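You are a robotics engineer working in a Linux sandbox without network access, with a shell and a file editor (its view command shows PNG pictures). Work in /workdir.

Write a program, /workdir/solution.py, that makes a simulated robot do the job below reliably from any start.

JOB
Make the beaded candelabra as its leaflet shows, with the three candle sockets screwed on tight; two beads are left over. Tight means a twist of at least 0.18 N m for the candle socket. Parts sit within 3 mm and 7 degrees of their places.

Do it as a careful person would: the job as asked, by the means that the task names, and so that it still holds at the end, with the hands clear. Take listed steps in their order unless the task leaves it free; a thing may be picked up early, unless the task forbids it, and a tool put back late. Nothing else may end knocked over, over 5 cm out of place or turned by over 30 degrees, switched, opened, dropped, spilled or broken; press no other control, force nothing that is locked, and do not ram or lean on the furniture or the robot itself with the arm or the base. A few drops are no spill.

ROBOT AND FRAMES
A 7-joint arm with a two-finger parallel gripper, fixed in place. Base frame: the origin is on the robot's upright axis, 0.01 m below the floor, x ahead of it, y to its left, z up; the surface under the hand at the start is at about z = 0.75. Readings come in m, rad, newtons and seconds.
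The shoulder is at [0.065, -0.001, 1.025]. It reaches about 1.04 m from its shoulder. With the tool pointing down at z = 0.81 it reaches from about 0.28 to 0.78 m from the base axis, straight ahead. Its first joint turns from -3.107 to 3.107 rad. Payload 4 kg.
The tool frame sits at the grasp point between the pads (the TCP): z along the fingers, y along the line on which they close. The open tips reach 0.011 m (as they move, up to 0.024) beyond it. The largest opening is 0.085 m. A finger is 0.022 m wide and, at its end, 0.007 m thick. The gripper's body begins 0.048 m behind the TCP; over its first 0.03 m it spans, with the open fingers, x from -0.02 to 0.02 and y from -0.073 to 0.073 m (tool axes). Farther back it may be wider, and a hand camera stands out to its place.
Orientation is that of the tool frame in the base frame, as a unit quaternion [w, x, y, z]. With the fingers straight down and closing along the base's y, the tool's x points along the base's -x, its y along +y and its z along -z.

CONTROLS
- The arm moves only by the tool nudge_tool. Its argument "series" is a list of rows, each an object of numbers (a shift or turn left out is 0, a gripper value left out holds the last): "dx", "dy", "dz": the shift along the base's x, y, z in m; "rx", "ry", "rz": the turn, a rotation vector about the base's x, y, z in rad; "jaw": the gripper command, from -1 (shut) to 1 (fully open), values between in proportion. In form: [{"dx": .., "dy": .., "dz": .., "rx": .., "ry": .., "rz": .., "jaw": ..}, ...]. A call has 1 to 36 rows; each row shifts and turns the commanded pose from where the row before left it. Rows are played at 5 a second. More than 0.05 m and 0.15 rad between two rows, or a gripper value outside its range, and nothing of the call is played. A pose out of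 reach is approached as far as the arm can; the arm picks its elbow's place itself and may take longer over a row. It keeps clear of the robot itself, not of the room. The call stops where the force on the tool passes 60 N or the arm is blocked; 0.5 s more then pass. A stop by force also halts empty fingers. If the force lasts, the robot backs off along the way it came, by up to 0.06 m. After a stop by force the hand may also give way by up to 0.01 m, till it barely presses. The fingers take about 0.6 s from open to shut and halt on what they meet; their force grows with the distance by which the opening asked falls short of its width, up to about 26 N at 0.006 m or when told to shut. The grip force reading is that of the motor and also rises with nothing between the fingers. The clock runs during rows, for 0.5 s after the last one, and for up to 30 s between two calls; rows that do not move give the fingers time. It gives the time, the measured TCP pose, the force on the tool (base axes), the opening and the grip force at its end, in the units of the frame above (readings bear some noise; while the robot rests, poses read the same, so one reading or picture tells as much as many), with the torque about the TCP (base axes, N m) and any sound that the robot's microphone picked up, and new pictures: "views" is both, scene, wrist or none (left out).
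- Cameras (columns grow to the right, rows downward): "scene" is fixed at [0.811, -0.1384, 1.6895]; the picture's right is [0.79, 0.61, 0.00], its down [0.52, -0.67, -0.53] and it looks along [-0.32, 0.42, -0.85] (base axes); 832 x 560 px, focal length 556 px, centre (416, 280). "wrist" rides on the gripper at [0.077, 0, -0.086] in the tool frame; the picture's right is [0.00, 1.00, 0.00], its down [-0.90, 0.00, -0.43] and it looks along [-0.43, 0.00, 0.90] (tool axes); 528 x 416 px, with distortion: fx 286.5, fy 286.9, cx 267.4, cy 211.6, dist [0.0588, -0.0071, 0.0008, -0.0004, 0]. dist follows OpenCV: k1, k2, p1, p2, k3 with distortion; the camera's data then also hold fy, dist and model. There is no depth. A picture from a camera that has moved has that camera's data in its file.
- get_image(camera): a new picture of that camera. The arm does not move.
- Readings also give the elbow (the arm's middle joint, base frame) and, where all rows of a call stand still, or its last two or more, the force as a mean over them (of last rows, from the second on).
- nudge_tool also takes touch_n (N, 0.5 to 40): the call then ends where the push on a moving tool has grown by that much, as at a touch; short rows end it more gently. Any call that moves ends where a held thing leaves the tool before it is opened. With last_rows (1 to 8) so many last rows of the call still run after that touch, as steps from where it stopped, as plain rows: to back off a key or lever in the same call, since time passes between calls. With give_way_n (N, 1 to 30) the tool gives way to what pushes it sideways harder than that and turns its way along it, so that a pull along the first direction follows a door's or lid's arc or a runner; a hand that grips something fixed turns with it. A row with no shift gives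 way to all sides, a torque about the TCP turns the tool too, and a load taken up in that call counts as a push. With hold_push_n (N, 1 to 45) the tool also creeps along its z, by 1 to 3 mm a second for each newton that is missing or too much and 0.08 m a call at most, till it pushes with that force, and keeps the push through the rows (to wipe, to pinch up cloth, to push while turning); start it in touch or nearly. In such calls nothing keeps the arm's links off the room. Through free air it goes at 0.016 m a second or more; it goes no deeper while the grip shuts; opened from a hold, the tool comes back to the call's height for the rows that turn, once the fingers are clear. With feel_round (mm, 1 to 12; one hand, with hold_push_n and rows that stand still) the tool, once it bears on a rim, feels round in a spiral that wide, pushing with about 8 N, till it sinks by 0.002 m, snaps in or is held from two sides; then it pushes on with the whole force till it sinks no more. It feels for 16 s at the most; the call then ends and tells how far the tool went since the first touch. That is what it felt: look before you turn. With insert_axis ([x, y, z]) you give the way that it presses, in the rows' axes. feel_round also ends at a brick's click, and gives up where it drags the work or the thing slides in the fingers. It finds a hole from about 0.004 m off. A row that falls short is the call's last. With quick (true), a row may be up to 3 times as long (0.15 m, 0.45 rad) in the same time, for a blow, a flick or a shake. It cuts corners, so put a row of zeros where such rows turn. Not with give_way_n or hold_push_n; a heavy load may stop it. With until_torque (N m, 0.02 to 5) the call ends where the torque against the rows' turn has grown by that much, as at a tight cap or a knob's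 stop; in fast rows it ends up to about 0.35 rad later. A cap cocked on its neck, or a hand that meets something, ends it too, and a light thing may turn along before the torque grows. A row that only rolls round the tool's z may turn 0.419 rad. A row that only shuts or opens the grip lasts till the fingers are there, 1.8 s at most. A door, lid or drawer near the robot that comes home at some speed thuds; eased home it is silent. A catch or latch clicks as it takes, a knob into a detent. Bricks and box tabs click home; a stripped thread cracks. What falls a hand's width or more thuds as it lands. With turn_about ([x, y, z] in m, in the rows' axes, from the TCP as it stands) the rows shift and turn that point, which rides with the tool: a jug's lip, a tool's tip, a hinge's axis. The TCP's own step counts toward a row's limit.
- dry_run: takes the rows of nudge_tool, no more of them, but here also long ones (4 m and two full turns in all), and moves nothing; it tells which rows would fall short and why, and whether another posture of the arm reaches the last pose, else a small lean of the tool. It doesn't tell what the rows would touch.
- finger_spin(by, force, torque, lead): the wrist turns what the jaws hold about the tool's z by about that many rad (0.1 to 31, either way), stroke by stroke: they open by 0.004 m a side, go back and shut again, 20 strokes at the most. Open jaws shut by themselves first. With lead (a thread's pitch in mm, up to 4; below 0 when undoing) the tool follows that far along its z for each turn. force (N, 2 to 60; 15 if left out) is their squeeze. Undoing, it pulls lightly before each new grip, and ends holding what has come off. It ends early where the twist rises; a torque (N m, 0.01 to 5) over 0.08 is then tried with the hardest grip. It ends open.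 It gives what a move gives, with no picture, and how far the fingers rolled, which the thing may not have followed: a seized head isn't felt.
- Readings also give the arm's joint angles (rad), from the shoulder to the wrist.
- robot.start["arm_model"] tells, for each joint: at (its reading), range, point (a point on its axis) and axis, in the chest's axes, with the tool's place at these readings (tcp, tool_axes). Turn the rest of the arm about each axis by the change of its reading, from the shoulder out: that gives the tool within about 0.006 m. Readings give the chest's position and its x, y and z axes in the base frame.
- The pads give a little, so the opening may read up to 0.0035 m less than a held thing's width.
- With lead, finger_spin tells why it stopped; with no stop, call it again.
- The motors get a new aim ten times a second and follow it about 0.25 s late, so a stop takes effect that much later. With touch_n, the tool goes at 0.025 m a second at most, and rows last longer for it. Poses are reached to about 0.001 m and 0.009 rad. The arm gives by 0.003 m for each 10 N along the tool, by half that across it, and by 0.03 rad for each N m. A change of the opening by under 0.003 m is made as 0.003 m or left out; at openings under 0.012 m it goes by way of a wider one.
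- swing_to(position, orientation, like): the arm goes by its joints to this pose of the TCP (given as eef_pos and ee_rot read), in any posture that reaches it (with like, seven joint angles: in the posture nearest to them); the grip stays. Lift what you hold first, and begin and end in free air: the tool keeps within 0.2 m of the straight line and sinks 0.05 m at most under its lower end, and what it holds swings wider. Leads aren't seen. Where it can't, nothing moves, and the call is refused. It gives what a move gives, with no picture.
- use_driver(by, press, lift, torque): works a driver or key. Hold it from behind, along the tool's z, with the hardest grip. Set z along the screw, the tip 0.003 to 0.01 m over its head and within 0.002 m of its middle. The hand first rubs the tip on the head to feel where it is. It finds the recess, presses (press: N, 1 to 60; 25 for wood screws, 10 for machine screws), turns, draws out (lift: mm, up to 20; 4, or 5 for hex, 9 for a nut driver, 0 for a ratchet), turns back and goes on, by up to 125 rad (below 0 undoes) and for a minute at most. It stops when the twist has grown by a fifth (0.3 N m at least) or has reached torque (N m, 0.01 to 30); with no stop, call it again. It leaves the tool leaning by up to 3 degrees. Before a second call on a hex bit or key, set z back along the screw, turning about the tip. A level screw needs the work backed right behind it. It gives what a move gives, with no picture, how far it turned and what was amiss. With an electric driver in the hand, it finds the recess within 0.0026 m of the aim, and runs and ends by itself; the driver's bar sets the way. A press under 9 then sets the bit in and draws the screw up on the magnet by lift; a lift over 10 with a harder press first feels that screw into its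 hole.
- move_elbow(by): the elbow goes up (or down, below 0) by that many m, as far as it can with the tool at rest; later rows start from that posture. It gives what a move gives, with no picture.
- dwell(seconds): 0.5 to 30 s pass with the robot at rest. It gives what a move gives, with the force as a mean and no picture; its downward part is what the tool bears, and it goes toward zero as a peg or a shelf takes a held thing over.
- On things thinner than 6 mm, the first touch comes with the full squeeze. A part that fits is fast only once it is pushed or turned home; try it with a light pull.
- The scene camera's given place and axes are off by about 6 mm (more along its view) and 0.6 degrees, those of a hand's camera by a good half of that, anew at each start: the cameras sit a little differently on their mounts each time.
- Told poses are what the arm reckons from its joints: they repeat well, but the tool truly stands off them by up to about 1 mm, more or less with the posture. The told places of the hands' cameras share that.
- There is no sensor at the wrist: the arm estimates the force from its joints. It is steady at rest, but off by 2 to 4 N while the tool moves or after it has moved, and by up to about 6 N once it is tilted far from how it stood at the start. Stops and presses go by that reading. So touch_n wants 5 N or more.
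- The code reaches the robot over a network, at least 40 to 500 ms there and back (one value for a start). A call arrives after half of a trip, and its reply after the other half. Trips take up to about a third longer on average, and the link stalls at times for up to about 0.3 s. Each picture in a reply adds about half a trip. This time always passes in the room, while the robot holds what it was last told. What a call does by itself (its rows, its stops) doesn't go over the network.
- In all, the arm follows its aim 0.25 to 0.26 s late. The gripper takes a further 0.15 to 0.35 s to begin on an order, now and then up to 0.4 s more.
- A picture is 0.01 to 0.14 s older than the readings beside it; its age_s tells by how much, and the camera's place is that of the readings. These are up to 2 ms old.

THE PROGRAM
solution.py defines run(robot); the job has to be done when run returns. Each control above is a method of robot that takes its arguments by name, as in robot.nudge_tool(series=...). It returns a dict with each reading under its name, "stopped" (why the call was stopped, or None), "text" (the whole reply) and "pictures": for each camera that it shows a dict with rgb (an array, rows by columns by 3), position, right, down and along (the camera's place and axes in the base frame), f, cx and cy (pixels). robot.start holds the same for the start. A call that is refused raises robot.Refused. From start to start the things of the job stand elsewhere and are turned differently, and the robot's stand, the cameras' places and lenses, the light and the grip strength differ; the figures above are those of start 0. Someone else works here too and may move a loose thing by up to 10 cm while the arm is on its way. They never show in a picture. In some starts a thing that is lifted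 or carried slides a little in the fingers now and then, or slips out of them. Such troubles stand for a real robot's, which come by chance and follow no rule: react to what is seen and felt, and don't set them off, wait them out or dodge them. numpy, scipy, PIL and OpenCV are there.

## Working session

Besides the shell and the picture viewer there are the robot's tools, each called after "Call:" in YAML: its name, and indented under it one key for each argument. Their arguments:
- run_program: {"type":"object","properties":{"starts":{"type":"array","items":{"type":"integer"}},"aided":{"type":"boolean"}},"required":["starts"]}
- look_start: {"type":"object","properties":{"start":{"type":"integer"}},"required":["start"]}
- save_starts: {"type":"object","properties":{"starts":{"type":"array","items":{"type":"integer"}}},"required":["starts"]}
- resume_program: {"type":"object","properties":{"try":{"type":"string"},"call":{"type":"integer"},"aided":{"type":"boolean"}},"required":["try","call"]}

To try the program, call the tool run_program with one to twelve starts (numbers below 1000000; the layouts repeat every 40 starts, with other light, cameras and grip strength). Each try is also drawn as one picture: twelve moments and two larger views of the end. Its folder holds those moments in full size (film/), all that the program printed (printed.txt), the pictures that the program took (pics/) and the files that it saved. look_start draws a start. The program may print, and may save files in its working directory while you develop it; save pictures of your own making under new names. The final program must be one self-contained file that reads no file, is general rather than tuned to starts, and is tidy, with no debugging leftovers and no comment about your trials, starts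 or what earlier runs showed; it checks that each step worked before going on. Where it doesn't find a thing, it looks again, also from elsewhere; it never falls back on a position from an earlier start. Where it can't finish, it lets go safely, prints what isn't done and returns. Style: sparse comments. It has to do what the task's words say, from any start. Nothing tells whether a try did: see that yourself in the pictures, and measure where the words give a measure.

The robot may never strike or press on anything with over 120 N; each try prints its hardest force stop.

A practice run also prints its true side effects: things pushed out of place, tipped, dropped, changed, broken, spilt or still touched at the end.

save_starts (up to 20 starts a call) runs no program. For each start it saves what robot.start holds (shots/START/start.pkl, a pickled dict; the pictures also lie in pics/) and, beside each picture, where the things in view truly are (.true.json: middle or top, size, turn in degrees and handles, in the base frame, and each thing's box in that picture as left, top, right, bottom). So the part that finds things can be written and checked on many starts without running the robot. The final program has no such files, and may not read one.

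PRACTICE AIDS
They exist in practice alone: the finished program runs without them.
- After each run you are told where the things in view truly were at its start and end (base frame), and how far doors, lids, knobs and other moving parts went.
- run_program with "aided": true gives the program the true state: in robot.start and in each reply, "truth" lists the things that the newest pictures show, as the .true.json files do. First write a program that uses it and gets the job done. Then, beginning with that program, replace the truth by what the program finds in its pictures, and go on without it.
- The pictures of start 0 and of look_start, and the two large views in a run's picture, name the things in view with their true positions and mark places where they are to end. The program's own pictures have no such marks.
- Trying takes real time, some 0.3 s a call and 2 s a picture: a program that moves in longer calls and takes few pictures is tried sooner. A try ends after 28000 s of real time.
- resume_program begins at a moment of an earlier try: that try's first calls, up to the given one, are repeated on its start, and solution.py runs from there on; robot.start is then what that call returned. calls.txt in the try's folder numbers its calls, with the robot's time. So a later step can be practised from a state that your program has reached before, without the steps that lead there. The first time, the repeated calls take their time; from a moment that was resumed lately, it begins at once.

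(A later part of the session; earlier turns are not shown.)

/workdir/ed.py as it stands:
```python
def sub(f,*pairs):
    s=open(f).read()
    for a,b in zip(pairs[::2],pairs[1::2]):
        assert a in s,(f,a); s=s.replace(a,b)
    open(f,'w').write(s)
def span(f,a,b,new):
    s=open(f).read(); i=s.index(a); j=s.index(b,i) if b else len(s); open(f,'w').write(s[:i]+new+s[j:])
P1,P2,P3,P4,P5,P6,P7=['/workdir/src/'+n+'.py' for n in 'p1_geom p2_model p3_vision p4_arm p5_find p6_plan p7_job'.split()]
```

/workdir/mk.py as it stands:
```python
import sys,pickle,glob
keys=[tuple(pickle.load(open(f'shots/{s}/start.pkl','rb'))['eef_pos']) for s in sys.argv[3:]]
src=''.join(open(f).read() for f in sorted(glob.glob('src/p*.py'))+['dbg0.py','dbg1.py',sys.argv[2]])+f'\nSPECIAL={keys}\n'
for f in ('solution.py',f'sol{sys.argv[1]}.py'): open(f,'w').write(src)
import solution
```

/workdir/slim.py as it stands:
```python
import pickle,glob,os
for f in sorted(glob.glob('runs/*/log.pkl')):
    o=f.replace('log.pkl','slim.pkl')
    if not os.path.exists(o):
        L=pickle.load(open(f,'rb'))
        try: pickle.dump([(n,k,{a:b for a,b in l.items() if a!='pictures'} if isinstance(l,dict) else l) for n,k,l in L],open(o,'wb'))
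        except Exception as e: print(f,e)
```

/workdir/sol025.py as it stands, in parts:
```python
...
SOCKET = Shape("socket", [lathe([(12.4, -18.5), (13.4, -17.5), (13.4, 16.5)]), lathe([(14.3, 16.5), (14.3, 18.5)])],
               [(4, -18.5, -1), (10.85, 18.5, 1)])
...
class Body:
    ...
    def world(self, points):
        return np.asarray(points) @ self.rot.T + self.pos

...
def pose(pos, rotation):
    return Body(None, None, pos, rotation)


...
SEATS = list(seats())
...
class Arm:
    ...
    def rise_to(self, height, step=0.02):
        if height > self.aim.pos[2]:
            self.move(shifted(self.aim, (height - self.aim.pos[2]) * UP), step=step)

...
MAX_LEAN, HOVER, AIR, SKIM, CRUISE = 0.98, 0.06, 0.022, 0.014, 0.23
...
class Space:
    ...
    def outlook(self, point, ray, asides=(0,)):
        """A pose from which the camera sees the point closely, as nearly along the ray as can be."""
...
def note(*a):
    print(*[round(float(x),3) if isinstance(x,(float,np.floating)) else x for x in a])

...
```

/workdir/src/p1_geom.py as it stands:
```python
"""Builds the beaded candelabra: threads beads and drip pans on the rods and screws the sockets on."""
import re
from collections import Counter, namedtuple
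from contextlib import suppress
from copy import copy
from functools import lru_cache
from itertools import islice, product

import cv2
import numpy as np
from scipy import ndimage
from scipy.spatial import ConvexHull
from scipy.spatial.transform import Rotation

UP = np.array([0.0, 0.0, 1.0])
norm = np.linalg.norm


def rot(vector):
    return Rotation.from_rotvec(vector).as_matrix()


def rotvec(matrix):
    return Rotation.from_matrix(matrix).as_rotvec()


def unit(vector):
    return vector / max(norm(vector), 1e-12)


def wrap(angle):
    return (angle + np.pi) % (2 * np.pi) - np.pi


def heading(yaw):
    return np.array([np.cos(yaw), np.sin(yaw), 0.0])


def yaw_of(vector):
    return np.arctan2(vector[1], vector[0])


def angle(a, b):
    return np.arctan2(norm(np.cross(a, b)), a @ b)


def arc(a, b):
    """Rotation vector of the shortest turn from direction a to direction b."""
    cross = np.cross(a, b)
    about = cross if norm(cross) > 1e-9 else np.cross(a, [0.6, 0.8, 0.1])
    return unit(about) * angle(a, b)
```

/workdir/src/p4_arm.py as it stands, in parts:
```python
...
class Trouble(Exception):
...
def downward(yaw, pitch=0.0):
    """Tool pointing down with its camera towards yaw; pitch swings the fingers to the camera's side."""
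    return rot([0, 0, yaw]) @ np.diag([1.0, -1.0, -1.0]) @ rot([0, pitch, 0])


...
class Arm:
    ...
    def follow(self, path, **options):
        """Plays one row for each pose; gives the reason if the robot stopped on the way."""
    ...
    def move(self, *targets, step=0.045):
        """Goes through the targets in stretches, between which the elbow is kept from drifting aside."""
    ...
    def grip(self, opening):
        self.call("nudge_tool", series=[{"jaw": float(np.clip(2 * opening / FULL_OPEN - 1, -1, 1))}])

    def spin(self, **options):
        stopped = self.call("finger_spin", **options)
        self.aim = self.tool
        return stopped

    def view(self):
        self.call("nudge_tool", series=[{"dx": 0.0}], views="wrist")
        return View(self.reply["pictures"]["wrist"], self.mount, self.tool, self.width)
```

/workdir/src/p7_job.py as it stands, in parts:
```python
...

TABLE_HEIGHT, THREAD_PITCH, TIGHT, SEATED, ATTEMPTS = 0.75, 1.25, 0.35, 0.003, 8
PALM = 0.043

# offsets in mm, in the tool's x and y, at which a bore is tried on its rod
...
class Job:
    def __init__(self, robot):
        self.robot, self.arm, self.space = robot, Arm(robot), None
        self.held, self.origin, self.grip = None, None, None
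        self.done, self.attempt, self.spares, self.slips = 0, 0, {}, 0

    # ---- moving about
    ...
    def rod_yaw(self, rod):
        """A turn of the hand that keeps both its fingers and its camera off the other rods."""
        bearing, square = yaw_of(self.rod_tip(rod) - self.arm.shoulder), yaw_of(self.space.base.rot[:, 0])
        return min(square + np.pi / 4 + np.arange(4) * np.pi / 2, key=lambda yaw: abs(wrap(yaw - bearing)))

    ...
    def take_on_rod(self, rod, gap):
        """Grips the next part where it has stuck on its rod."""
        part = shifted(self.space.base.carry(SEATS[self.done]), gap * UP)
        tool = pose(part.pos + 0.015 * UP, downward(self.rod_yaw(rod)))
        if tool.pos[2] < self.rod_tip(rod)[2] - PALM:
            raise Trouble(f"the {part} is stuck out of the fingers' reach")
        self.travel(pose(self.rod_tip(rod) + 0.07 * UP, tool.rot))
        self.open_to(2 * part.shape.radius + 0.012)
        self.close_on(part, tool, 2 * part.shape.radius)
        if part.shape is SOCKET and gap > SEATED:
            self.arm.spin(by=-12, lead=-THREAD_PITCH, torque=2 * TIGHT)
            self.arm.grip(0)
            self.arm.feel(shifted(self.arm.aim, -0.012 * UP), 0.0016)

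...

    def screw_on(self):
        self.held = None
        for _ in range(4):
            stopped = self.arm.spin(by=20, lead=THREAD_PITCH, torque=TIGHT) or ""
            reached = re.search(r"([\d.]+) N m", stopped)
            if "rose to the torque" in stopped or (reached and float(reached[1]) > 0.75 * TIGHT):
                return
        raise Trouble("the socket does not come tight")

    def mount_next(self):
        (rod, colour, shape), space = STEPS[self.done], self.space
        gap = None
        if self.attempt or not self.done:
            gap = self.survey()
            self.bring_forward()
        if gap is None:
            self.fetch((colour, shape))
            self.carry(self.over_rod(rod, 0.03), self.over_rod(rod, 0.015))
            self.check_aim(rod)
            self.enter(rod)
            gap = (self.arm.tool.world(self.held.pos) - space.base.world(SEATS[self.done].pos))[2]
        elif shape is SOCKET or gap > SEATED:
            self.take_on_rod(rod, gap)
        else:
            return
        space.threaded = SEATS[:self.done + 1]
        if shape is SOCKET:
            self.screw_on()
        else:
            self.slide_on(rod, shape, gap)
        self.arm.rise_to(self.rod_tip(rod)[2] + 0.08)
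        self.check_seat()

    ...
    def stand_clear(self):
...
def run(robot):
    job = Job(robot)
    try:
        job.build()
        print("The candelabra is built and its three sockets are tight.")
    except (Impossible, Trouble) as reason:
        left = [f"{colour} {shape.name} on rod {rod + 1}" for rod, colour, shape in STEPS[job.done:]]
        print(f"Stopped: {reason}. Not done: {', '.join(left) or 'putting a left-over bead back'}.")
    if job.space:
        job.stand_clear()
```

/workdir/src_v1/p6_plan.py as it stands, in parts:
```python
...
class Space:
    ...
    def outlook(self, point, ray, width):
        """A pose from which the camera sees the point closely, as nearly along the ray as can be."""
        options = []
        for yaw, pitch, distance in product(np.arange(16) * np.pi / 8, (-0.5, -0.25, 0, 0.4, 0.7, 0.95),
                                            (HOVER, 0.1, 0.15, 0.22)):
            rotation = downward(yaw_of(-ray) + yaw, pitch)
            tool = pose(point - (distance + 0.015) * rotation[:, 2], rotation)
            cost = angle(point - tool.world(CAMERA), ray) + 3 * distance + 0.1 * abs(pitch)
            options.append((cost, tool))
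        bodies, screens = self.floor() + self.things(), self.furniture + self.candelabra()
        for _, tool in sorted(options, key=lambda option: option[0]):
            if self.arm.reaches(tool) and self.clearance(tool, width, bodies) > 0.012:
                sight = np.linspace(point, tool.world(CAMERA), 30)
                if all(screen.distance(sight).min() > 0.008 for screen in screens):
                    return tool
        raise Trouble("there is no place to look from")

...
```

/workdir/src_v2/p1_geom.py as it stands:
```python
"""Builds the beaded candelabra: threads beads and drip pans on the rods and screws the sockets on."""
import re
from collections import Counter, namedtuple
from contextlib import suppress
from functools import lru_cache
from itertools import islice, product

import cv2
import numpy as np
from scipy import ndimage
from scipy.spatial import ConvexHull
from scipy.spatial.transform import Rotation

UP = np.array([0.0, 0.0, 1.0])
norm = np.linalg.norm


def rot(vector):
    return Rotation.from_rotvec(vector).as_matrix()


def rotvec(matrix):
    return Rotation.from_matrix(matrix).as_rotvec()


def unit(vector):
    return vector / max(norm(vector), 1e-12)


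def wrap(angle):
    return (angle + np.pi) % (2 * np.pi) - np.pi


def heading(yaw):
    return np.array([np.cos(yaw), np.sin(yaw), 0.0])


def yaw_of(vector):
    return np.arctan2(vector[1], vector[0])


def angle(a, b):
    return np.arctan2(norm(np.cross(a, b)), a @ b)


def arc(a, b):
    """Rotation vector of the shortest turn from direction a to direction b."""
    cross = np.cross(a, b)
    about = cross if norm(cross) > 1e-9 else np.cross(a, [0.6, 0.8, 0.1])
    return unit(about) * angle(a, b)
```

```bash
cd /workdir && cat ed.py && cp -r src src_v3 && python - <<'EOF'
import re
p='src/p7_job.py'; s=open(p).read()
a=s.index("    def screw_on(self):"); b=s.index("    def mount_next(self):")
s=s[:a]+'''    def tighten(self):
        """Turns the socket on in small steps with the hardest grip; gives the twist that it has withstood."""
        arm = self.arm
        place = np.r_[arm.tool.pos[:2], self.space.base.world(SEATS[self.done].pos)[2] + ROD_GRIP]
        arm.move(*[pose(place, downward(yaw_of(place - arm.shoulder) + turn)) for turn in (0, 1.3)])
        idle, twists = np.mean([arm.twist() for _ in range(15)]), []
        arm.grip(0)
        while len(twists) < 60 and sum(twists[-6:]) / 6 < FIRM:
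            twists.append(arm.twist() - idle)
        arm.grip(2 * SOCKET.radius + 0.011)
        return np.mean(twists[-6:] if len(twists) < 60 else twists[20:])

    def screw_on(self, rod):
        """Runs the socket down its thread and tightens it, several times if the fingers slip on it."""
        self.held, twists = None, []
        for _ in range(6):
            if twists or self.arm.spin(by=20, lead=THREAD_PITCH, torque=1.5 * SNUG):
                twists = [twist for twist in twists + [self.tighten()] if twist > SNUG]
                note("twists", twists)
            if len(twists) == 3 or max(twists, default=0) > 1.4 * TIGHT:
                self.twists[rod] = max(twists)
                return
        raise Trouble("the socket does not come tight")

'''+s[b:]
s=s.replace('''TABLE_HEIGHT, THREAD_PITCH, TIGHT, SEATED, ATTEMPTS = 0.75, 1.25, 0.35, 0.003, 8
PALM = 0.043
''','''TABLE_HEIGHT, THREAD_PITCH, SEATED, ATTEMPTS = 0.75, 1.25, 0.003, 8
PALM, ROD_GRIP = 0.043, 0.015

# twists in N m: the socket is down, it is as tight as asked, it needs no more
SNUG, TIGHT, FIRM = 0.1, 0.18, 0.32
''')
s=s.replace("tool = pose(part.pos + 0.015 * UP, downward(self.rod_yaw(rod)))","tool = pose(part.pos + ROD_GRIP * UP, downward(self.rod_yaw(rod)))")
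s=s.replace("torque=2 * TIGHT)","torque=2 * FIRM)")
s=s.replace("            self.screw_on()\n","            self.screw_on(rod)\n")
s=s.replace("        self.done, self.attempt, self.spares, self.slips = 0, 0, {}, 0\n","        self.done, self.attempt, self.slips = 0, 0, 0\n        self.spares, self.twists = {}, {}\n")
s=s.replace('''        print("The candelabra is built and its three sockets are tight.")
''','''        print("The candelabra is built.")
''')
s=s.replace('''    if job.space:
        job.stand_clear()
''','''    for rod, twist in job.twists.items():
        doubt = "" if twist >= TIGHT else "; the fingers slip, so it may not be tight enough"
        print(f"The socket on rod {rod + 1} withstood about {twist:.2f} N m{doubt}.")
    if job.space:
        job.stand_clear()
''')
open(p,'w').write(s)
p='src/p4_arm.py'; s=open(p).read()
s=s.replace('''    def view(self):
''','''    def twist(self):
        """Turns a small step clockwise; gives the torque against the turn."""
        self.follow([pose(self.aim.pos, rot(-0.03 * UP) @ self.aim.rot)])
        return self.reply["ft_torque"][2]

    def view(self):
''')
open(p,'w').write(s)
p='src/p1_geom.py'; s=open(p).read(); s=s.replace("import re\n",""); open(p,'w').write(s)
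EOF
grep -n "re\.\(search\|match\|find\)" src/*.py; cat src/p6_plan.py
```

```text
def sub(f,*pairs):
    s=open(f).read()
    for a,b in zip(pairs[::2],pairs[1::2]):
        assert a in s,(f,a); s=s.replace(a,b)
    open(f,'w').write(s)
def span(f,a,b,new):
    s=open(f).read(); i=s.index(a); j=s.index(b,i) if b else len(s); open(f,'w').write(s[:i]+new+s[j:])
P1,P2,P3,P4,P5,P6,P7=['/workdir/src/'+n+'.py' for n in 'p1_geom p2_model p3_vision p4_arm p5_find p6_plan p7_job'.split()]
# ---------------------------------------------------------------- planning

CAMERA = np.array([0.077, 0.0, -0.086])
HAND = [box((-0.02, 0.02), (-0.04, 0.04), (-0.048, -0.08)), lathe([(40, -78), (42, -340)], count=12),
        box((-0.06, -0.03), (-0.022, 0.022), (-0.085, -0.14)), box((0.03, 0.09), (-0.048, 0.048), (-0.135, -0.17)),
        box((-0.015, 0.015), (-0.015, 0.015), (-0.026, 0.002)) @ rot([0, -0.444, 0]).T + CAMERA]
MAX_LEAN, HOVER, AIR, SKIM, CRUISE = 0.98, 0.06, 0.022, 0.014, 0.23

# rest: the part's pose after setting it down for a better grip, or None if this grip can thread it
Grip = namedtuple("Grip", "tool width opening room rest", defaults=[None])


def surface(piece, spacing):
    spots = []
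    for a, b, c in piece[ConvexHull(piece).simplices]:
        count = int(max(norm(a - b), norm(b - c), norm(c - a)) / spacing) + 1
        i, j = np.triu_indices(count + 1)
        spots.append(a + np.outer(i / count, b - a) + np.outer(1 - j / count, c - a))
    spots = np.vstack(spots)
    return np.vstack([piece, spots[np.unique(np.round(spots / spacing), axis=0, return_index=True)[1]]])


@lru_cache(maxsize=None)
def hand_skin(width_mm):
    """Points on the hand in the tool frame, and the gap that each needs."""
    points = np.vstack([surface(piece, 0.006) for piece in finger_pieces(width_mm / 1000)]
                       + [surface(piece, 0.012) for piece in HAND])
    return points, np.clip(-0.08 * points[:, 2], 0, 0.008)


@lru_cache(maxsize=None)
def skin(shape):
    return np.vstack([surface(piece, 0.004) for piece in shape.pieces])


def cells(points):
    """Indices of the points in a height map of 4 mm cells round the robot."""
    return tuple(np.moveaxis(np.clip(points[..., :2] / 0.004 + 400, 0, 799).astype(int), -1, 0))


def standing(part):
    return tilt(part) < 0.01


class Space:
    """What stands on the table, and where the hand can go among it."""

    def __init__(self, arm, mat):
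        self.arm, self.mat = arm, mat
        arm.area = Body(WORK_AREA, None, mat.pos, mat.rot)
        self.furniture, self.base, self.threaded, self.loose = [], None, [], []

    def floor(self):
        levels = (TABLE, self.mat), (BOARD, self.mat), (FOOT, self.base)
        return [Body(shape, None, frame.pos, frame.rot) for shape, frame in levels if frame]

    def candelabra(self):
        return [self.base] + [self.base.carry(part) for part in self.threaded] if self.base else []

    def things(self, without=None):
        return self.furniture + self.candelabra() + [part for part in self.loose if part is not without]

    def clearance(self, tool, width, bodies):
        points, gaps = hand_skin(round(width * 1000))
        points, least = tool.world(points), 0.05
        for body in bodies:
            near = np.sum((points - body.pos) ** 2, axis=1) < (body.shape.radius + body.shape.height + 0.05) ** 2
            if near.any():
                least = min(least, np.min(body.distance(points[near]) - gaps[near]))
        return least

    def within_reach(self, tool):
        """The nearest pose along the arm's line that the arm can take, or None."""
        out = heading(self.arm.joints(tool)[0])
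        poses = (shifted(tool, step * out) for step in sorted(np.arange(-0.2, 0.11, 0.01), key=abs))
        return next((moved for moved in poses if self.arm.reaches(moved)), None)

    def route(self, target, width):
        """A free path for the empty hand, from over the present pose to over the target."""
        start, bodies = self.arm.aim, self.floor() + self.things()
        far = norm((target.pos - start.pos)[:2]) > 0.15
        for height in self.mat.pos[2] + np.arange(CRUISE if far else 0.05, 0.42, 0.03):
            ends = [shifted(end, max(height - end.pos[2], 0) * UP) for end in (start, target)]
            across = self.arm.sweep(*(self.within_reach(end) or end for end in ends), 30)
            if all(self.clearance(tool, width, bodies) > AIR for tool in across):
                return across
        raise Trouble("there is no free way for the hand")

    def relief(self):
        """The lowest safe height over each spot of the table, for three widths of margin."""
        heights = np.full((800, 800), self.mat.pos[2])
        for body in self.things():
            points = body.world(skin(body.shape))
            np.maximum.at(heights, cells(points), points[:, 2])
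        return np.array([cv2.dilate(heights + SKIM, cv2.getStructuringElement(cv2.MORPH_ELLIPSE, (size, size)))
                         for size in (5, 7, 9)])

    def haul(self, target, held):
        """A path for a held part that stays low over the mat and away from the table's edge."""
        relief, turns = self.relief(), self.arm.sweep(self.arm.aim, target, 50)
        hand = hand_skin(round(self.arm.width * 1000))[0]
        points = np.vstack([hand[hand[:, 2] > -0.24], held.world(skin(held.shape)[::3])]) - held.pos
        clouds = np.array([points @ tool.rot.T for tool in turns])
        swung = np.array([tool.world(held.pos) for tool in turns])
        line, phase = np.linspace(swung[0], swung[-1], 50), np.linspace(0, np.pi, 50)[:, None]
        side = np.cross(UP, line[-1] - line[0])
        margin = np.minimum(np.sin(phase) * norm(side) / 0.08, 2).astype(int)
        options = []
        for track in [swung] + [line + side * (bow * np.sin(phase) + wave * np.sin(2 * phase))
                                for bow, wave in product(np.linspace(-0.6, 0.6, 13), np.linspace(-0.24, 0.24, 5))]:
            track = track * [1, 1, 0]
            needed = np.max(relief[(margin, *cells(clouds + track[:, None]))] - clouds[..., 2], axis=1)
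            track[:, 2] = ndimage.grey_closing(ndimage.maximum_filter(needed, 3), 5)
            path = [pose(place - tool.rot @ held.pos, tool.rot) for place, tool in zip(track, turns)]
            way = np.vstack([line[0], track, line[-1]])
            _, y, height = self.mat.local(way).T
            over_things = relief[0][cells(way)] > self.mat.pos[2] + SKIM + 0.025
            risk = height * (1 + over_things + ((y - 0.05) / 0.11) ** 2)
            cost = (risk[1:] + risk[:-1]) @ norm(np.diff(way, axis=0), axis=1)
            options.append((cost + 2 * sum(self.arm.strain(tool) ** 2 for tool in path[2::5]), path))
        return min(options, key=lambda option: option[0])[1] + [target]

    def outlook(self, point, ray, asides=(0,)):
        """A pose from which the camera sees the point closely, as nearly along the ray as can be."""
        options = []
        for yaw, pitch, distance, aside in product(np.arange(16) * np.pi / 8, (-0.5, -0.25, 0, 0.4, 0.7, 0.95),
                                                   (HOVER, 0.1, 0.15, 0.22), asides):
            rotation = downward(yaw_of(-ray) + yaw, pitch)
            tool = pose(point + rotation @ [aside, 0, -distance - 0.015], rotation)
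            cost = angle(point - tool.world(CAMERA), ray) + 3 * distance + 0.1 * abs(pitch)
            options.append((cost, tool))
        bodies, screens = self.floor() + self.things(), self.furniture + self.candelabra()
        for _, tool in sorted(options, key=lambda option: option[0]):
            if self.arm.reaches(tool) and self.clearance(tool, self.arm.width, bodies) > 0.012:
                eye = tool.world(CAMERA)
                sight = np.linspace(point + 0.04 * unit(eye - point), eye, 30)
                if all(screen.distance(sight).min() > 0.008 for screen in screens):
                    return tool
        raise Trouble("there is no place to look from")

    def grip_pose(self, part, across, pitch, width):
        """The tool closing along across, pitched about that line, as deep as the floor allows."""
        along = rot(pitch * across) @ unit(across * across[2] - UP)
        rotation = np.column_stack([np.cross(across, along), across, along])
        waist = part.world([0, 0, {PAN: np.copysign(0.005, part.axis[2]), SOCKET: 0.004}.get(part.shape, 0)])
        waist -= across * (across @ (waist - part.pos))
        if standing(part):
            waist[2] += np.clip(ground(self.floor(), part.pos) + part.shape.height / 2 - part.pos[2], 0, 0.003)
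        if part.shape in (PAN, SAUCER):
            waist[2] += 0.006 * np.sin(pitch) ** 2
        tool = pose(waist - {BARREL: 0.014}.get(part.shape, 0.011) * along, rotation)
        for _ in range(2):
            tool.pos -= along * max(0.002 - self.clearance(tool, width, self.floor()), 0) / -along[2]
        return tool if finger_reach(width) - tool.local(waist)[2] > 0.003 else None

    def room(self, tool, width, opening, part):
        """Clearance of the open hand at a grip and on its way there, or -1 if the arm can't do it."""
        way = [shifted(tool, -back * tool.axis) for back in (0, HOVER / 2, HOVER)]
        if any(self.arm.strain(stop, easy=False) for stop in way) or self.clearance(tool, width, self.floor()) < 0.001:
            return -1
        return min(self.clearance(stop, opening, self.things(part)) for stop in way)

    def grips(self, part, choices):
        """The grips that fit among the choices of (cost, closing line, pitch, width), best first."""
        found = []
        for cost, across, pitch, width in choices:
            tool = self.grip_pose(part, across, pitch, width)
            if tool is not None and angle(tool.axis, -UP) < MAX_LEAN:
                for play, penalty in ((0.016, 0), (0.009, 0.5)):
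                    room = self.room(tool, width, width + play, part)
                    if room > 0.0015:
                        cost += penalty + 100 * max(0.012 - room, 0) + 0.03 * abs(abs(self.arm.joints(tool)[6]) - 1)
                        found.append((cost + (not self.arm.reaches(tool)), Grip(tool, width, width + play, room)))
                        break
        return [grip for _, grip in sorted(found, key=lambda pair: pair[0])]

    def free_spots(self, part):
        points = plane(self.mat, np.arange(-0.32, 0.33, 0.02), np.arange(-0.12, 0.13, 0.02), 0.012).reshape(-1, 3)
        room = np.min([body.distance(points) for body in self.things(part)], 0)
        room = np.minimum(room, self.base.distance(points) - 0.015)
        reach = norm((points - self.arm.shoulder)[:, :2], axis=1)
        cost = (4 * np.maximum(0.08 - room, 0) + np.maximum(abs(reach - 0.48) - 0.1, 0)
                + 0.2 * norm(points - part.pos, axis=1) + 0.3 * abs(self.mat.local(points)[:, 1]))
        spots = []
        for i in np.argsort(cost):
            if room[i] > 0.036 and all(norm(points[i] - spot) > 0.05 for spot in spots):
                spots.append(points[i])
        return spots[:6]

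    def rests(self, part, grip, slope, spots):
        """Poses in which this grip can set the part down with its axis at this slope from upright."""
        held, across = grip.tool.relative(part), grip.tool.rot[:, 1]
        level = rot(arc(across, unit(across * [1, 1, 0]))) @ grip.tool.rot
        turned = [level @ rot([0, pitch, 0]) for pitch in sorted(np.arange(-2, 2, 0.02), key=abs)]
        turned = [r for r in turned if angle(r[:, 2], -UP) < (1.35 if part.shape is PAN else MAX_LEAN)]
        rotation = min(turned, key=lambda r: abs(angle(r @ held.axis, UP) - slope) + 0.05 * angle(r[:, 2], -UP))
        if abs(angle(rotation @ held.axis, UP) - slope) > 0.06:
            return
        for spot in spots:
            options = []
            for yaw in np.arange(12) * np.pi / 6:
                rest = resting(part.shape, part.colour, spot, rotation @ held.axis, self.floor())
                rest.rot = rot(yaw * UP) @ rotation @ held.rot
                tool = rest.carry(part.relative(grip.tool))
                room = self.room(tool, grip.width, grip.opening, part)
                if room > 0.006 and self.arm.reaches(tool):
                    options.append((0.003 * norm(self.arm.joints(tool)[[4, 6]]) - min(room, 0.025), rest))
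            yield from (rest for _, rest in sorted(options, key=lambda option: option[0]))

    def plan(self, part, direct=True, staged=True):
        """A grip from above on a standing part, or else one that sets the part down better."""
        frame, width = rot(arc(UP, part.axis)), 2 * part.shape.radius
        start = yaw_of(part.axis) + np.pi / 2
        lines = [frame @ heading(start + yaw) for yaw in np.arange(24) * np.pi / 12]
        lines = [across for across in lines if abs(across[2]) < 0.55]
        if direct and standing(part):
            for grip in self.grips(part, [(0, across, 0, width) for across in lines]):
                return grip
        choices = []
        for across, pitch in product(lines, np.arange(-6, 7) * 0.16):
            skew = angle(rot(pitch * across) @ unit(UP - across * across[2]), part.axis)
            choices.append((pitch ** 2 + skew ** 2 + 2 * abs(across[2]), across, pitch, width))
        if abs(part.axis[2]) < 0.5 and part.shape in (BARREL, SOCKET):
            choices += [(6 + pitch ** 2, end * part.axis, pitch, part.shape.height)
                        for end, pitch in product((-1, 1), np.arange(-6, 7) * 0.16)]
        grips, spots, flat = self.grips(part, choices), self.free_spots(part), part.shape in (PAN, SAUCER)
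        for slope in (0, 0.25, 0.6, 1.2, 1.3) if flat else (0, np.pi / 2)[:staged + 1]:
            for grip in grips:
                for rest in islice(self.rests(part, grip, slope, spots), 24):
                    if flat or slope == 0 or self.can_stand(part, rest):
                        return grip._replace(rest=rest)
        return None

    def can_stand(self, part, rest):
        later = copy(self)
        later.loose = [other for other in self.loose if other is not part]
        return later.plan(rest, staged=False) is not None

    def gets_shut_in(self, part):
        """Whether a part is better moved now, before the candelabra grows in the hand's way."""
        later = copy(self)
        later.threaded = SEATS[:max(i for i, seat in enumerate(SEATS) if seat.kind == part.kind)]
        later.loose = [part]
        then = later.plan(part)
        room = then.room if then else 0
        now = room < 0.01 and self.plan(part, direct=False)
        return bool(now) and now.room > room + 0.002
```

```bash
cd /workdir && python - <<'EOF'
from ed import *
sub(P6,'''    def outlook(self, point, ray, asides=(0,)):''','''    def outlook(self, point, ray):''',
'''        for yaw, pitch, distance, aside in product(np.arange(16) * np.pi / 8, (-0.5, -0.25, 0, 0.4, 0.7, 0.95),
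                                                   (HOVER, 0.1, 0.15, 0.22), asides):''','''        for yaw, pitch, distance in product(np.arange(16) * np.pi / 8, (-0.5, -0.25, 0, 0.4, 0.7, 0.95),
                                            (HOVER, 0.1, 0.15, 0.22)):''',
'rotation @ [aside, 0, -distance - 0.015]','rotation @ [0, 0, -distance - 0.015]')
span(P7,"    def tighten(self):","    def mount_next(self):",'''    def tighten(self):
        """Turns the socket on in small steps with the hardest grip; gives the twist that it has withstood."""
        arm, height = self.arm, self.arm.aim.pos[2]
        place = np.r_[arm.aim.pos[:2], self.space.base.world(SEATS[self.done].pos)[2] + ROD_GRIP]
        arm.move(*[pose(place, downward(yaw_of(place - arm.shoulder) + turn)) for turn in (0, 1.3)])
        idle, twists = np.mean([arm.twist() for _ in range(15)]), []
        arm.grip(0)
        while len(twists) < 60 and sum(twists[-6:]) / 6 < FIRM:
            twists.append(arm.twist() - idle)
        arm.grip(2 * SOCKET.radius + 0.011)
        arm.rise_to(height)
        return np.mean(twists[-6:] if len(twists) < 60 else twists[20:])

    def screw_on(self, rod):
        """Runs the socket down its thread and tightens it, several times if the fingers slip on it."""
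        self.held, twists = None, []
        for _ in range(8):
            if twists or self.arm.spin(by=20, lead=THREAD_PITCH, torque=1.5 * SNUG):
                twists = [twist for twist in twists + [self.tighten()] if twist > SNUG]
                note("twists", np.array(twists))
            if len(twists) == 3 or max(twists, default=0) > 1.4 * TIGHT:
                self.twists[rod] = max(twists)
                return
        raise Trouble("the socket does not come tight")

''')
EOF
python mk.py 027 exp4.py; cat sm.sh
```

```text
for d in runs/$1*; do echo "== $d steps $(grep -c ===== $d/printed.txt)"; grep -nE "Trying again|Stopped:|is built|Error|real time|REFUSED|heard" $d/printed.txt | sed 's/ p=\[.*w=/ w=/' | cut -c1-${2:-150} | head -${3:-14}; done
```

Call:
run_program:
  starts: [18,19,28,12,35,36,38,39]
  aided: true

```text
start 18: the program ran to its end; ended at 1525 s after 623 calls; force stops 0; side effects: none; picture: runs/027_start18/film.png
truly, at the start (base frame, m): teal saucer bead middle [0.265, 0.634, 0.768], turned -50.0 degrees; pink ball bead middle [0.428, 0.549, 0.775], turned 37.0 degrees; cream barrel bead middle [0.15, 0.559, 0.778], turned -129.0 degrees; drip pan middle [0.449, 0.261, 0.765], turned 30.0 degrees; purple barrel bead middle [0.19, 0.602, 0.778], turned -57.0 degrees; cream saucer bead middle [0.195, 0.476, 0.768], turned -50.0 degrees; teal ball bead middle [0.374, 0.624, 0.775], turned -50.0 degrees; pink saucer bead middle [0.3, 0.57, 0.768], turned -28.0 degrees; cream ball bead middle [0.355, 0.532, 0.775], turned 31.0 degrees; drip pan middle [0.789, 0.147, 0.764], turned 140.0 degrees; teal saucer bead middle [0.255, 0.524, 0.768], turned -50.0 degrees; pink ball bead middle [0.339, 0.673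, 0.775], turned 144.0 degrees; cream barrel bead middle [0.245, 0.377, 0.778], turned 94.0 degrees; drip pan middle [0.494, 0.152, 0.765], turned -154.0 degrees; candle socket middle [0.656, 0.246, 0.773], turned 121.0 degrees; candle socket middle [0.564, 0.457, 0.773], turned 13.0 degrees
truly, at the end (base frame, m): teal saucer bead middle [0.541, 0.318, 0.79], turned -176.0 degrees; pink ball bead middle [0.432, 0.447, 0.814], turned 119.0 degrees; cream barrel bead middle [0.541, 0.318, 0.849], turned -160.0 degrees; drip pan middle [0.541, 0.317, 0.874], turned 53.0 degrees; purple barrel bead middle [0.487, 0.382, 0.8], turned 23.0 degrees; cream saucer bead middle [0.486, 0.383, 0.828], turned -92.0 degrees; teal ball bead middle [0.487, 0.383, 0.852], turned 30.0 degrees; pink saucer bead middle [0.487, 0.382, 0.877], turned 48.0 degrees; cream ball bead middle [0.487, 0.383, 0.901], turned -5.0 degrees; drip pan middle [0.487, 0.383, 0.923], turned 27.0 degrees; teal saucer bead middle [0.432, 0.448, 0.79], turned -68.0 degrees; pink ball bead middle [0.542, 0.317, 0.814], turned 69.0 degrees; cream barrel bead middle [0.431, 0.448, 0.849], turned 170.0 degrees; drip pan middle [0.431, 0.448, 0.874], turned -35.0 degrees; candle socket middle [0.541, 0.317, 0.892], turned -164.0 degrees; candle socket middle [0.486, 0.383, 0.94], turned -108.0 degrees

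start 19: the program ran to its end; ended at 1995 s after 893 calls; force stops 0; side effects: none; picture: runs/027_start19/film.png
truly, at the start (base frame, m): teal saucer bead middle [0.182, 0.629, 0.763], turned 130.0 degrees; pink ball bead middle [0.347, 0.558, 0.771], turned 73.0 degrees; cream barrel bead middle [0.054, 0.507, 0.774], turned -88.0 degrees; drip pan middle [0.645, 0.245, 0.761], turned -151.0 degrees; purple barrel bead middle [0.128, 0.519, 0.774], turned -58.0 degrees; cream saucer bead middle [0.138, 0.44, 0.763], turned -46.0 degrees; teal ball bead middle [0.308, 0.598, 0.771], turned -46.0 degrees; pink saucer bead middle [0.218, 0.571, 0.763], turned 169.0 degrees; cream ball bead middle [0.289, 0.49, 0.771], turned -95.0 degrees; drip pan middle [0.662, 0.052, 0.757], turned 148.0 degrees; teal saucer bead middle [0.195, 0.492, 0.763], turned -46.0 degrees; pink ball bead middle [0.247, 0.648, 0.771], turned -16.0 degrees; cream barrel bead middle [0.16, 0.385, 0.774], turned 16.0 degrees; drip pan middle [0.54, 0.155, 0.761], turned -99.0 degrees; candle socket middle [0.456, 0.175, 0.769], turned 6.0 degrees; candle socket middle [0.436, 0.257, 0.769], turned 61.0 degrees
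truly, at the end (base frame, m): teal saucer bead middle [0.492, 0.301, 0.785], turned -19.0 degrees; pink ball bead middle [0.376, 0.425, 0.81], turned 51.0 degrees; cream barrel bead middle [0.492, 0.301, 0.845], turned 123.0 degrees; drip pan middle [0.434, 0.363, 0.919], turned -35.0 degrees; purple barrel bead middle [0.434, 0.363, 0.796], turned 7.0 degrees; cream saucer bead middle [0.434, 0.363, 0.823], turned -101.0 degrees; teal ball bead middle [0.434, 0.364, 0.848], turned -88.0 degrees; pink saucer bead middle [0.434, 0.363, 0.872], turned -128.0 degrees; cream ball bead middle [0.434, 0.363, 0.897], turned -21.0 degrees; drip pan middle [0.492, 0.301, 0.87], turned -111.0 degrees; teal saucer bead middle [0.376, 0.426, 0.785], turned -95.0 degrees; pink ball bead middle [0.491, 0.301, 0.81], turned -142.0 degrees; cream barrel bead middle [0.376, 0.426, 0.845], turned -27.0 degrees; drip pan middle [0.377, 0.426, 0.87], turned 27.0 degrees; candle socket middle [0.492, 0.301, 0.887], turned -22.0 degrees; candle socket middle [0.376, 0.426, 0.887], turned -160.0 degrees

start 28: the program ran to its end; ended at 1710 s after 726 calls; force stops 0; side effects: none; picture: runs/027_start28/film.png
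truly, at the start (base frame, m): teal saucer bead middle [0.506, 0.267, 0.752], turned 72.0 degrees; pink ball bead middle [0.579, 0.128, 0.759], turned -88.0 degrees; cream barrel bead middle [0.362, 0.253, 0.762], turned -90.0 degrees; drip pan middle [0.338, -0.13, 0.749], turned 172.0 degrees; purple barrel bead middle [0.42, 0.275, 0.762], turned -88.0 degrees; cream saucer bead middle [0.343, 0.197, 0.752], turned -88.0 degrees; teal ball bead middle [0.575, 0.202, 0.759], turned -88.0 degrees; pink saucer bead middle [0.501, 0.202, 0.752], turned -88.0 degrees; cream ball bead middle [0.484, 0.148, 0.759], turned -93.0 degrees; drip pan middle [0.525, -0.397, 0.749], turned 175.0 degrees; teal saucer bead middle [0.42, 0.198, 0.752], turned -88.0 degrees; pink ball bead middle [0.573, 0.279, 0.759], turned -88.0 degrees; cream barrel bead middle [0.348, 0.122, 0.762], turned -88.0 degrees; drip pan middle [0.419, -0.171, 0.749], turned -85.0 degrees; candle socket middle [0.573, -0.234, 0.757], turned -34.0 degrees; candle socket middle [0.497, -0.219, 0.757], turned -54.0 degrees
truly, at the end (base frame, m): teal saucer bead middle [0.516, -0.142, 0.774], turned -43.0 degrees; pink ball bead middle [0.511, 0.028, 0.798], turned -115.0 degrees; cream barrel bead middle [0.516, -0.141, 0.833], turned 135.0 degrees; drip pan middle [0.511, 0.028, 0.858], turned -60.0 degrees; purple barrel bead middle [0.513, -0.057, 0.784], turned -113.0 degrees; cream saucer bead middle [0.513, -0.057, 0.812], turned 140.0 degrees; teal ball bead middle [0.514, -0.057, 0.836], turned -93.0 degrees; pink saucer bead middle [0.514, -0.057, 0.861], turned 149.0 degrees; cream ball bead middle [0.513, -0.056, 0.885], turned -113.0 degrees; drip pan middle [0.513, -0.056, 0.907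], turned 113.0 degrees; teal saucer bead middle [0.511, 0.029, 0.774], turned -20.0 degrees; pink ball bead middle [0.516, -0.142, 0.798], turned 132.0 degrees; cream barrel bead middle [0.511, 0.028, 0.833], turned -125.0 degrees; drip pan middle [0.517, -0.142, 0.858], turned -58.0 degrees; candle socket middle [0.514, -0.057, 0.924], turned -64.0 degrees; candle socket middle [0.516, -0.142, 0.876], turned -59.0 degrees

start 12: the program ran to its end; ended at 2087 s after 895 calls; force stops 0; side effects: none; picture: runs/027_start12/film.png
truly, at the start (base frame, m): teal saucer bead middle [0.226, 0.55, 0.76], turned -50.0 degrees; pink ball bead middle [0.384, 0.484, 0.768], turned -50.0 degrees; cream barrel bead middle [0.138, 0.444, 0.771], turned -129.0 degrees; drip pan middle [0.623, 0.226, 0.758], turned 143.0 degrees; purple barrel bead middle [0.156, 0.526, 0.771], turned 159.0 degrees; cream saucer bead middle [0.172, 0.378, 0.76], turned -120.0 degrees; teal ball bead middle [0.335, 0.54, 0.768], turned -50.0 degrees; pink saucer bead middle [0.258, 0.483, 0.76], turned -39.0 degrees; cream ball bead middle [0.325, 0.434, 0.768], turned -50.0 degrees; drip pan middle [0.653, -0.02, 0.756], turned 43.0 degrees; teal saucer bead middle [0.216, 0.44, 0.76], turned -50.0 degrees; pink ball bead middle [0.273, 0.62, 0.768], turned 139.0 degrees; cream barrel bead middle [0.207, 0.336, 0.771], turned -50.0 degrees; drip pan middle [0.527, 0.087, 0.758], turned 68.0 degrees; candle socket middle [0.296, 0.194, 0.765], turned 37.0 degrees; candle socket middle [0.55, 0.289, 0.765], turned 41.0 degrees
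truly, at the end (base frame, m): teal saucer bead middle [0.503, 0.233, 0.782], turned 173.0 degrees; pink ball bead middle [0.393, 0.364, 0.807], turned 35.0 degrees; cream barrel bead middle [0.502, 0.234, 0.842], turned 94.0 degrees; drip pan middle [0.448, 0.298, 0.916], turned 56.0 degrees; purple barrel bead middle [0.448, 0.298, 0.793], turned 147.0 degrees; cream saucer bead middle [0.448, 0.298, 0.82], turned 109.0 degrees; teal ball bead middle [0.448, 0.298, 0.845], turned -58.0 degrees; pink saucer bead middle [0.447, 0.298, 0.869], turned -60.0 degrees; cream ball bead middle [0.447, 0.298, 0.894], turned -62.0 degrees; drip pan middle [0.503, 0.233, 0.867], turned 4.0 degrees; teal saucer bead middle [0.393, 0.364, 0.782], turned 19.0 degrees; pink ball bead middle [0.502, 0.234, 0.807], turned 1.0 degrees; cream barrel bead middle [0.393, 0.363, 0.842], turned 23.0 degrees; drip pan middle [0.393, 0.363, 0.867], turned -167.0 degrees; candle socket middle [0.393, 0.363, 0.884], turned 54.0 degrees; candle socket middle [0.448, 0.298, 0.933], turned -33.0 degrees

start 35: the program ran to its end; ended at 2043 s after 925 calls; force stops 0; side effects: none; picture: runs/027_start35/film.png
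truly, at the start (base frame, m): teal saucer bead middle [0.176, 0.594, 0.751], turned -45.0 degrees; pink ball bead middle [0.338, 0.541, 0.759], turned -45.0 degrees; cream barrel bead middle [0.095, 0.497, 0.762], turned -67.0 degrees; drip pan middle [0.615, 0.281, 0.749], turned -50.0 degrees; purple barrel bead middle [0.122, 0.541, 0.762], turned -45.0 degrees; cream saucer bead middle [0.118, 0.432, 0.751], turned -45.0 degrees; teal ball bead middle [0.285, 0.593, 0.759], turned -45.0 degrees; pink saucer bead middle [0.23, 0.542, 0.751], turned -45.0 degrees; cream ball bead middle [0.298, 0.513, 0.759], turned -132.0 degrees; drip pan middle [0.499, -0.011, 0.749], turned 26.0 degrees; teal saucer bead middle [0.174, 0.484, 0.751], turned -45.0 degrees; pink ball bead middle [0.231, 0.648, 0.759], turned -45.0 degrees; cream barrel bead middle [0.192, 0.388, 0.762], turned -38.0 degrees; drip pan middle [0.556, 0.194, 0.749], turned -27.0 degrees; candle socket middle [0.46, 0.077, 0.757], turned -44.0 degrees; candle socket middle [0.321, 0.231, 0.757], turned -4.0 degrees
truly, at the end (base frame, m): teal saucer bead middle [0.475, 0.299, 0.773], turned -75.0 degrees; pink ball bead middle [0.356, 0.42, 0.798], turned 44.0 degrees; cream barrel bead middle [0.475, 0.299, 0.833], turned 96.0 degrees; drip pan middle [0.416, 0.36, 0.907], turned 64.0 degrees; purple barrel bead middle [0.415, 0.36, 0.784], turned 59.0 degrees; cream saucer bead middle [0.416, 0.361, 0.811], turned -91.0 degrees; teal ball bead middle [0.415, 0.361, 0.836], turned 20.0 degrees; pink saucer bead middle [0.415, 0.36, 0.86], turned -84.0 degrees; cream ball bead middle [0.415, 0.36, 0.885], turned -54.0 degrees; drip pan middle [0.356, 0.421, 0.858], turned 52.0 degrees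; teal saucer bead middle [0.355, 0.421, 0.773], turned -82.0 degrees; pink ball bead middle [0.475, 0.299, 0.798], turned 175.0 degrees; cream barrel bead middle [0.356, 0.421, 0.833], turned 39.0 degrees; drip pan middle [0.475, 0.299, 0.858], turned 7.0 degrees; candle socket middle [0.475, 0.3, 0.875], turned -144.0 degrees; candle socket middle [0.356, 0.421, 0.875], turned 62.0 degrees

start 36: the program ran to its end; ended at 1943 s after 802 calls; force stops 0; side effects: none; picture: runs/027_start36/film.png
truly, at the start (base frame, m): teal saucer bead middle [0.161, 0.642, 0.762], turned -39.0 degrees; pink ball bead middle [0.328, 0.606, 0.769], turned -39.0 degrees; cream barrel bead middle [0.064, 0.522, 0.772], turned -39.0 degrees; drip pan middle [0.307, 0.297, 0.759], turned -122.0 degrees; purple barrel bead middle [0.123, 0.568, 0.772], turned 28.0 degrees; cream saucer bead middle [0.097, 0.459, 0.762], turned -69.0 degrees; teal ball bead middle [0.267, 0.633, 0.769], turned -93.0 degrees; pink saucer bead middle [0.22, 0.596, 0.762], turned -39.0 degrees; cream ball bead middle [0.278, 0.546, 0.769], turned -39.0 degrees; drip pan middle [0.689, 0.228, 0.759], turned 108.0 degrees; teal saucer bead middle [0.17, 0.532, 0.762], turned -39.0 degrees; pink ball bead middle [0.222, 0.697, 0.769], turned -94.0 degrees; cream barrel bead middle [0.185, 0.418, 0.772], turned -59.0 degrees; drip pan middle [0.405, 0.226, 0.759], turned 37.0 degrees; candle socket middle [0.483, 0.287, 0.767], turned -4.0 degrees; candle socket middle [0.742, 0.301, 0.767], turned -136.0 degrees
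truly, at the end (base frame, m): teal saucer bead middle [0.489, 0.381, 0.784], turned -76.0 degrees; pink ball bead middle [0.358, 0.488, 0.808], turned 65.0 degrees; cream barrel bead middle [0.489, 0.381, 0.843], turned -65.0 degrees; drip pan middle [0.358, 0.488, 0.868], turned -24.0 degrees; purple barrel bead middle [0.424, 0.435, 0.794], turned -102.0 degrees; cream saucer bead middle [0.423, 0.435, 0.822], turned 139.0 degrees; teal ball bead middle [0.424, 0.434, 0.846], turned -102.0 degrees; pink saucer bead middle [0.423, 0.435, 0.871], turned -167.0 degrees; cream ball bead middle [0.424, 0.435, 0.895], turned -157.0 degrees; drip pan middle [0.424, 0.434, 0.917], turned 153.0 degrees; teal saucer bead middle [0.358, 0.489, 0.784], turned 17.0 degrees; pink ball bead middle [0.489, 0.381, 0.808], turned 81.0 degrees; cream barrel bead middle [0.358, 0.488, 0.843], turned 22.0 degrees; drip pan middle [0.489, 0.381, 0.868], turned 62.0 degrees; candle socket middle [0.489, 0.38, 0.886], turned -20.0 degrees; candle socket middle [0.423, 0.434, 0.935], turned -30.0 degrees

start 38: the program ran to its end; ended at 2070 s after 856 calls; force stops 0; side effects: none; picture: runs/027_start38/film.png
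truly, at the start (base frame, m): teal saucer bead middle [0.219, 0.625, 0.766], turned -41.0 degrees; pink ball bead middle [0.385, 0.584, 0.773], turned -41.0 degrees; cream barrel bead middle [0.118, 0.508, 0.776], turned -41.0 degrees; drip pan middle [0.611, 0.421, 0.763], turned -29.0 degrees; purple barrel bead middle [0.176, 0.586, 0.776], turned 178.0 degrees; cream saucer bead middle [0.173, 0.459, 0.766], turned -41.0 degrees; teal ball bead middle [0.328, 0.632, 0.773], turned -41.0 degrees; pink saucer bead middle [0.269, 0.589, 0.766], turned 57.0 degrees; cream ball bead middle [0.334, 0.525, 0.773], turned -41.0 degrees; drip pan middle [0.608, 0.118, 0.763], turned -158.0 degrees; teal saucer bead middle [0.225, 0.516, 0.766], turned -41.0 degrees; pink ball bead middle [0.236, 0.697, 0.773], turned 36.0 degrees; cream barrel bead middle [0.258, 0.401, 0.776], turned -114.0 degrees; drip pan middle [0.555, 0.187, 0.763], turned 163.0 degrees; candle socket middle [0.438, 0.24, 0.771], turned 139.0 degrees; candle socket middle [0.5, 0.273, 0.771], turned -156.0 degrees
truly, at the end (base frame, m): teal saucer bead middle [0.539, 0.354, 0.788], turned -161.0 degrees; pink ball bead middle [0.412, 0.466, 0.812], turned 52.0 degrees; cream barrel bead middle [0.538, 0.354, 0.847], turned -177.0 degrees; drip pan middle [0.475, 0.41, 0.921], turned -122.0 degrees; purple barrel bead middle [0.475, 0.41, 0.798], turned 134.0 degrees; cream saucer bead middle [0.476, 0.41, 0.826], turned -180.0 degrees; teal ball bead middle [0.475, 0.409, 0.85], turned -52.0 degrees; pink saucer bead middle [0.475, 0.41, 0.875], turned 40.0 degrees; cream ball bead middle [0.475, 0.41, 0.899], turned -35.0 degrees; drip pan middle [0.539, 0.354, 0.872], turned -115.0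 degrees; teal saucer bead middle [0.412, 0.466, 0.788], turned 30.0 degrees; pink ball bead middle [0.538, 0.353, 0.812], turned -73.0 degrees; cream barrel bead middle [0.412, 0.466, 0.847], turned -23.0 degrees; drip pan middle [0.412, 0.467, 0.872], turned -25.0 degrees; candle socket middle [0.412, 0.466, 0.89], turned -65.0 degrees; candle socket middle [0.539, 0.353, 0.89], turned 158.0 degrees

start 39: the program ran to its end; ended at 1610 s after 678 calls; force stops 0; side effects: none; picture: runs/027_start39/film.png
truly, at the start (base frame, m): teal saucer bead middle [0.524, 0.216, 0.763], turned 74.0 degrees; pink ball bead middle [0.571, 0.072, 0.77], turned 76.0 degrees; cream barrel bead middle [0.355, 0.235, 0.773], turned -127.0 degrees; drip pan middle [0.384, -0.325, 0.76], turned 71.0 degrees; purple barrel bead middle [0.442, 0.241, 0.773], turned -109.0 degrees; cream saucer bead middle [0.36, 0.109, 0.763], turned -112.0 degrees; teal ball bead middle [0.593, 0.139, 0.77], turned -86.0 degrees; pink saucer bead middle [0.518, 0.137, 0.763], turned -86.0 degrees; cream ball bead middle [0.505, 0.042, 0.77], turned 40.0 degrees; drip pan middle [0.618, -0.487, 0.76], turned 147.0 degrees; teal saucer bead middle [0.438, 0.13, 0.763], turned -86.0 degrees; pink ball bead middle [0.588, 0.216, 0.77], turned -86.0 degrees; cream barrel bead middle [0.368, 0.053, 0.773], turned -86.0 degrees; drip pan middle [0.475, -0.309, 0.76], turned -62.0 degrees; candle socket middle [0.645, -0.261, 0.768], turned -149.0 degrees; candle socket middle [0.656, -0.407, 0.768], turned 176.0 degrees
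truly, at the end (base frame, m): teal saucer bead middle [0.543, -0.206, 0.785], turned 64.0 degrees; pink ball bead middle [0.532, -0.036, 0.809], turned -40.0 degrees; cream barrel bead middle [0.533, -0.036, 0.844], turned 102.0 degrees; drip pan middle [0.532, -0.036, 0.869], turned 129.0 degrees; purple barrel bead middle [0.538, -0.121, 0.795], turned 110.0 degrees; cream saucer bead middle [0.538, -0.121, 0.823], turned -105.0 degrees; teal ball bead middle [0.537, -0.121, 0.847], turned 164.0 degrees; pink saucer bead middle [0.537, -0.121, 0.872], turned -89.0 degrees; cream ball bead middle [0.537, -0.121, 0.896], turned 30.0 degrees; drip pan middle [0.538, -0.121, 0.918], turned 151.0 degrees; teal saucer bead middle [0.533, -0.036, 0.785], turned 154.0 degrees; pink ball bead middle [0.543, -0.206, 0.809], turned -92.0 degrees; cream barrel bead middle [0.543, -0.205, 0.844], turned -76.0 degrees; drip pan middle [0.543, -0.206, 0.869], turned -124.0 degrees; candle socket middle [0.532, -0.036, 0.887], turned -75.0 degrees; candle socket middle [0.538, -0.121, 0.936], turned -174.0 degrees
```

```bash
cd /workdir; export OMP_NUM_THREADS=1 OPENBLAS_NUM_THREADS=1; sh sm.sh 027 120 10; for d in runs/027*; do echo $d $(grep -h "twists" $d/printed.txt | tr '\n' ' '); done; python slim.py >/dev/null; python t29.py 'runs/027*' 300
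```

```text
== runs/027_start12 steps 17
147:Trying again: the cream saucer is no longer where it was
625:Trying again: the arm fell short
720:Trying again: the arm fell short
815:Trying again: the arm fell short
1099:The candelabra is built.
1105:real time 2919
== runs/027_start18 steps 17
799:The candelabra is built.
805:real time 2396
== runs/027_start19 steps 17
440:Trying again: the arm fell short
719:Trying again: the arm fell short
1089:The candelabra is built.
1095:real time 3307
== runs/027_start28 steps 17
894:The candelabra is built.
900:real time 3156
== runs/027_start35 steps 17
64:Trying again: the purple barrel is no longer where it was
344:Trying again: stopped in row 26: the held thing left the tool; the commanded pose is now the measured one
808:Trying again: the arm fell short
904:Trying again: the arm fell short
985:Trying again: stopped in row 7: the held thing left the tool; the commanded pose is now the measured one
1129:The candelabra is built.
1135:real time 2880
== runs/027_start36 steps 17
98:Trying again: the fingers did not close on the teal saucer
697:Trying again: the arm fell short
1017:The candelabra is built.
1023:real time 3095
== runs/027_start38 steps 17
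412:Trying again: stopped in row 13: the held thing left the tool; the commanded pose is now the measured one
889:Trying again: the gold socket has slid in the fingers
1051:The candelabra is built.
1057:real time 3189
== runs/027_start39 steps 17
158:Trying again: the cream barrel is no longer where it was
860:The candelabra is built.
866:real time 2533
runs/027_start12 twists [0.353] twists [0.35] twists [0.334]
runs/027_start18 twists [0.385] twists [0.374] twists [0.501]
runs/027_start19 twists [0.344] twists [0.363] twists [0.32]
runs/027_start28 twists [0.324] twists [0.153] twists [0.153 0.335] twists [0.337]
runs/027_start35 twists [0.345] twists [0.335] twists [0.34]
runs/027_start36 twists [0.325] twists [0.41] twists [0.342]
runs/027_start38 twists [0.349] twists [0.322] twists [0.328]
runs/027_start39 twists [0.388] twists [0.345] twists [0.339]
027 12 g44 | r25.1 11 | r25.0 ? | r25.0 20
027 18 g36 | r25.2 ? | r24.8 12 | r24.7 11
027 19 g23 | r24.9 10 | r25.0 10 | r25.1 ?
027 28 g20 | r25.0 ? | r24.5 7 | r24.5 2
027 35 g26 | r25.0 8 | r25.2 9 | r25.2 ?
027 36 g32 | r24.8 ? | r24.8 11 | r25.4 5
027 38 g24 | r25.2 12 | r24.8 8 | r24.9 ?
027 39 g39 | r25.0 7 | r24.5 ? | r24.5 8
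```

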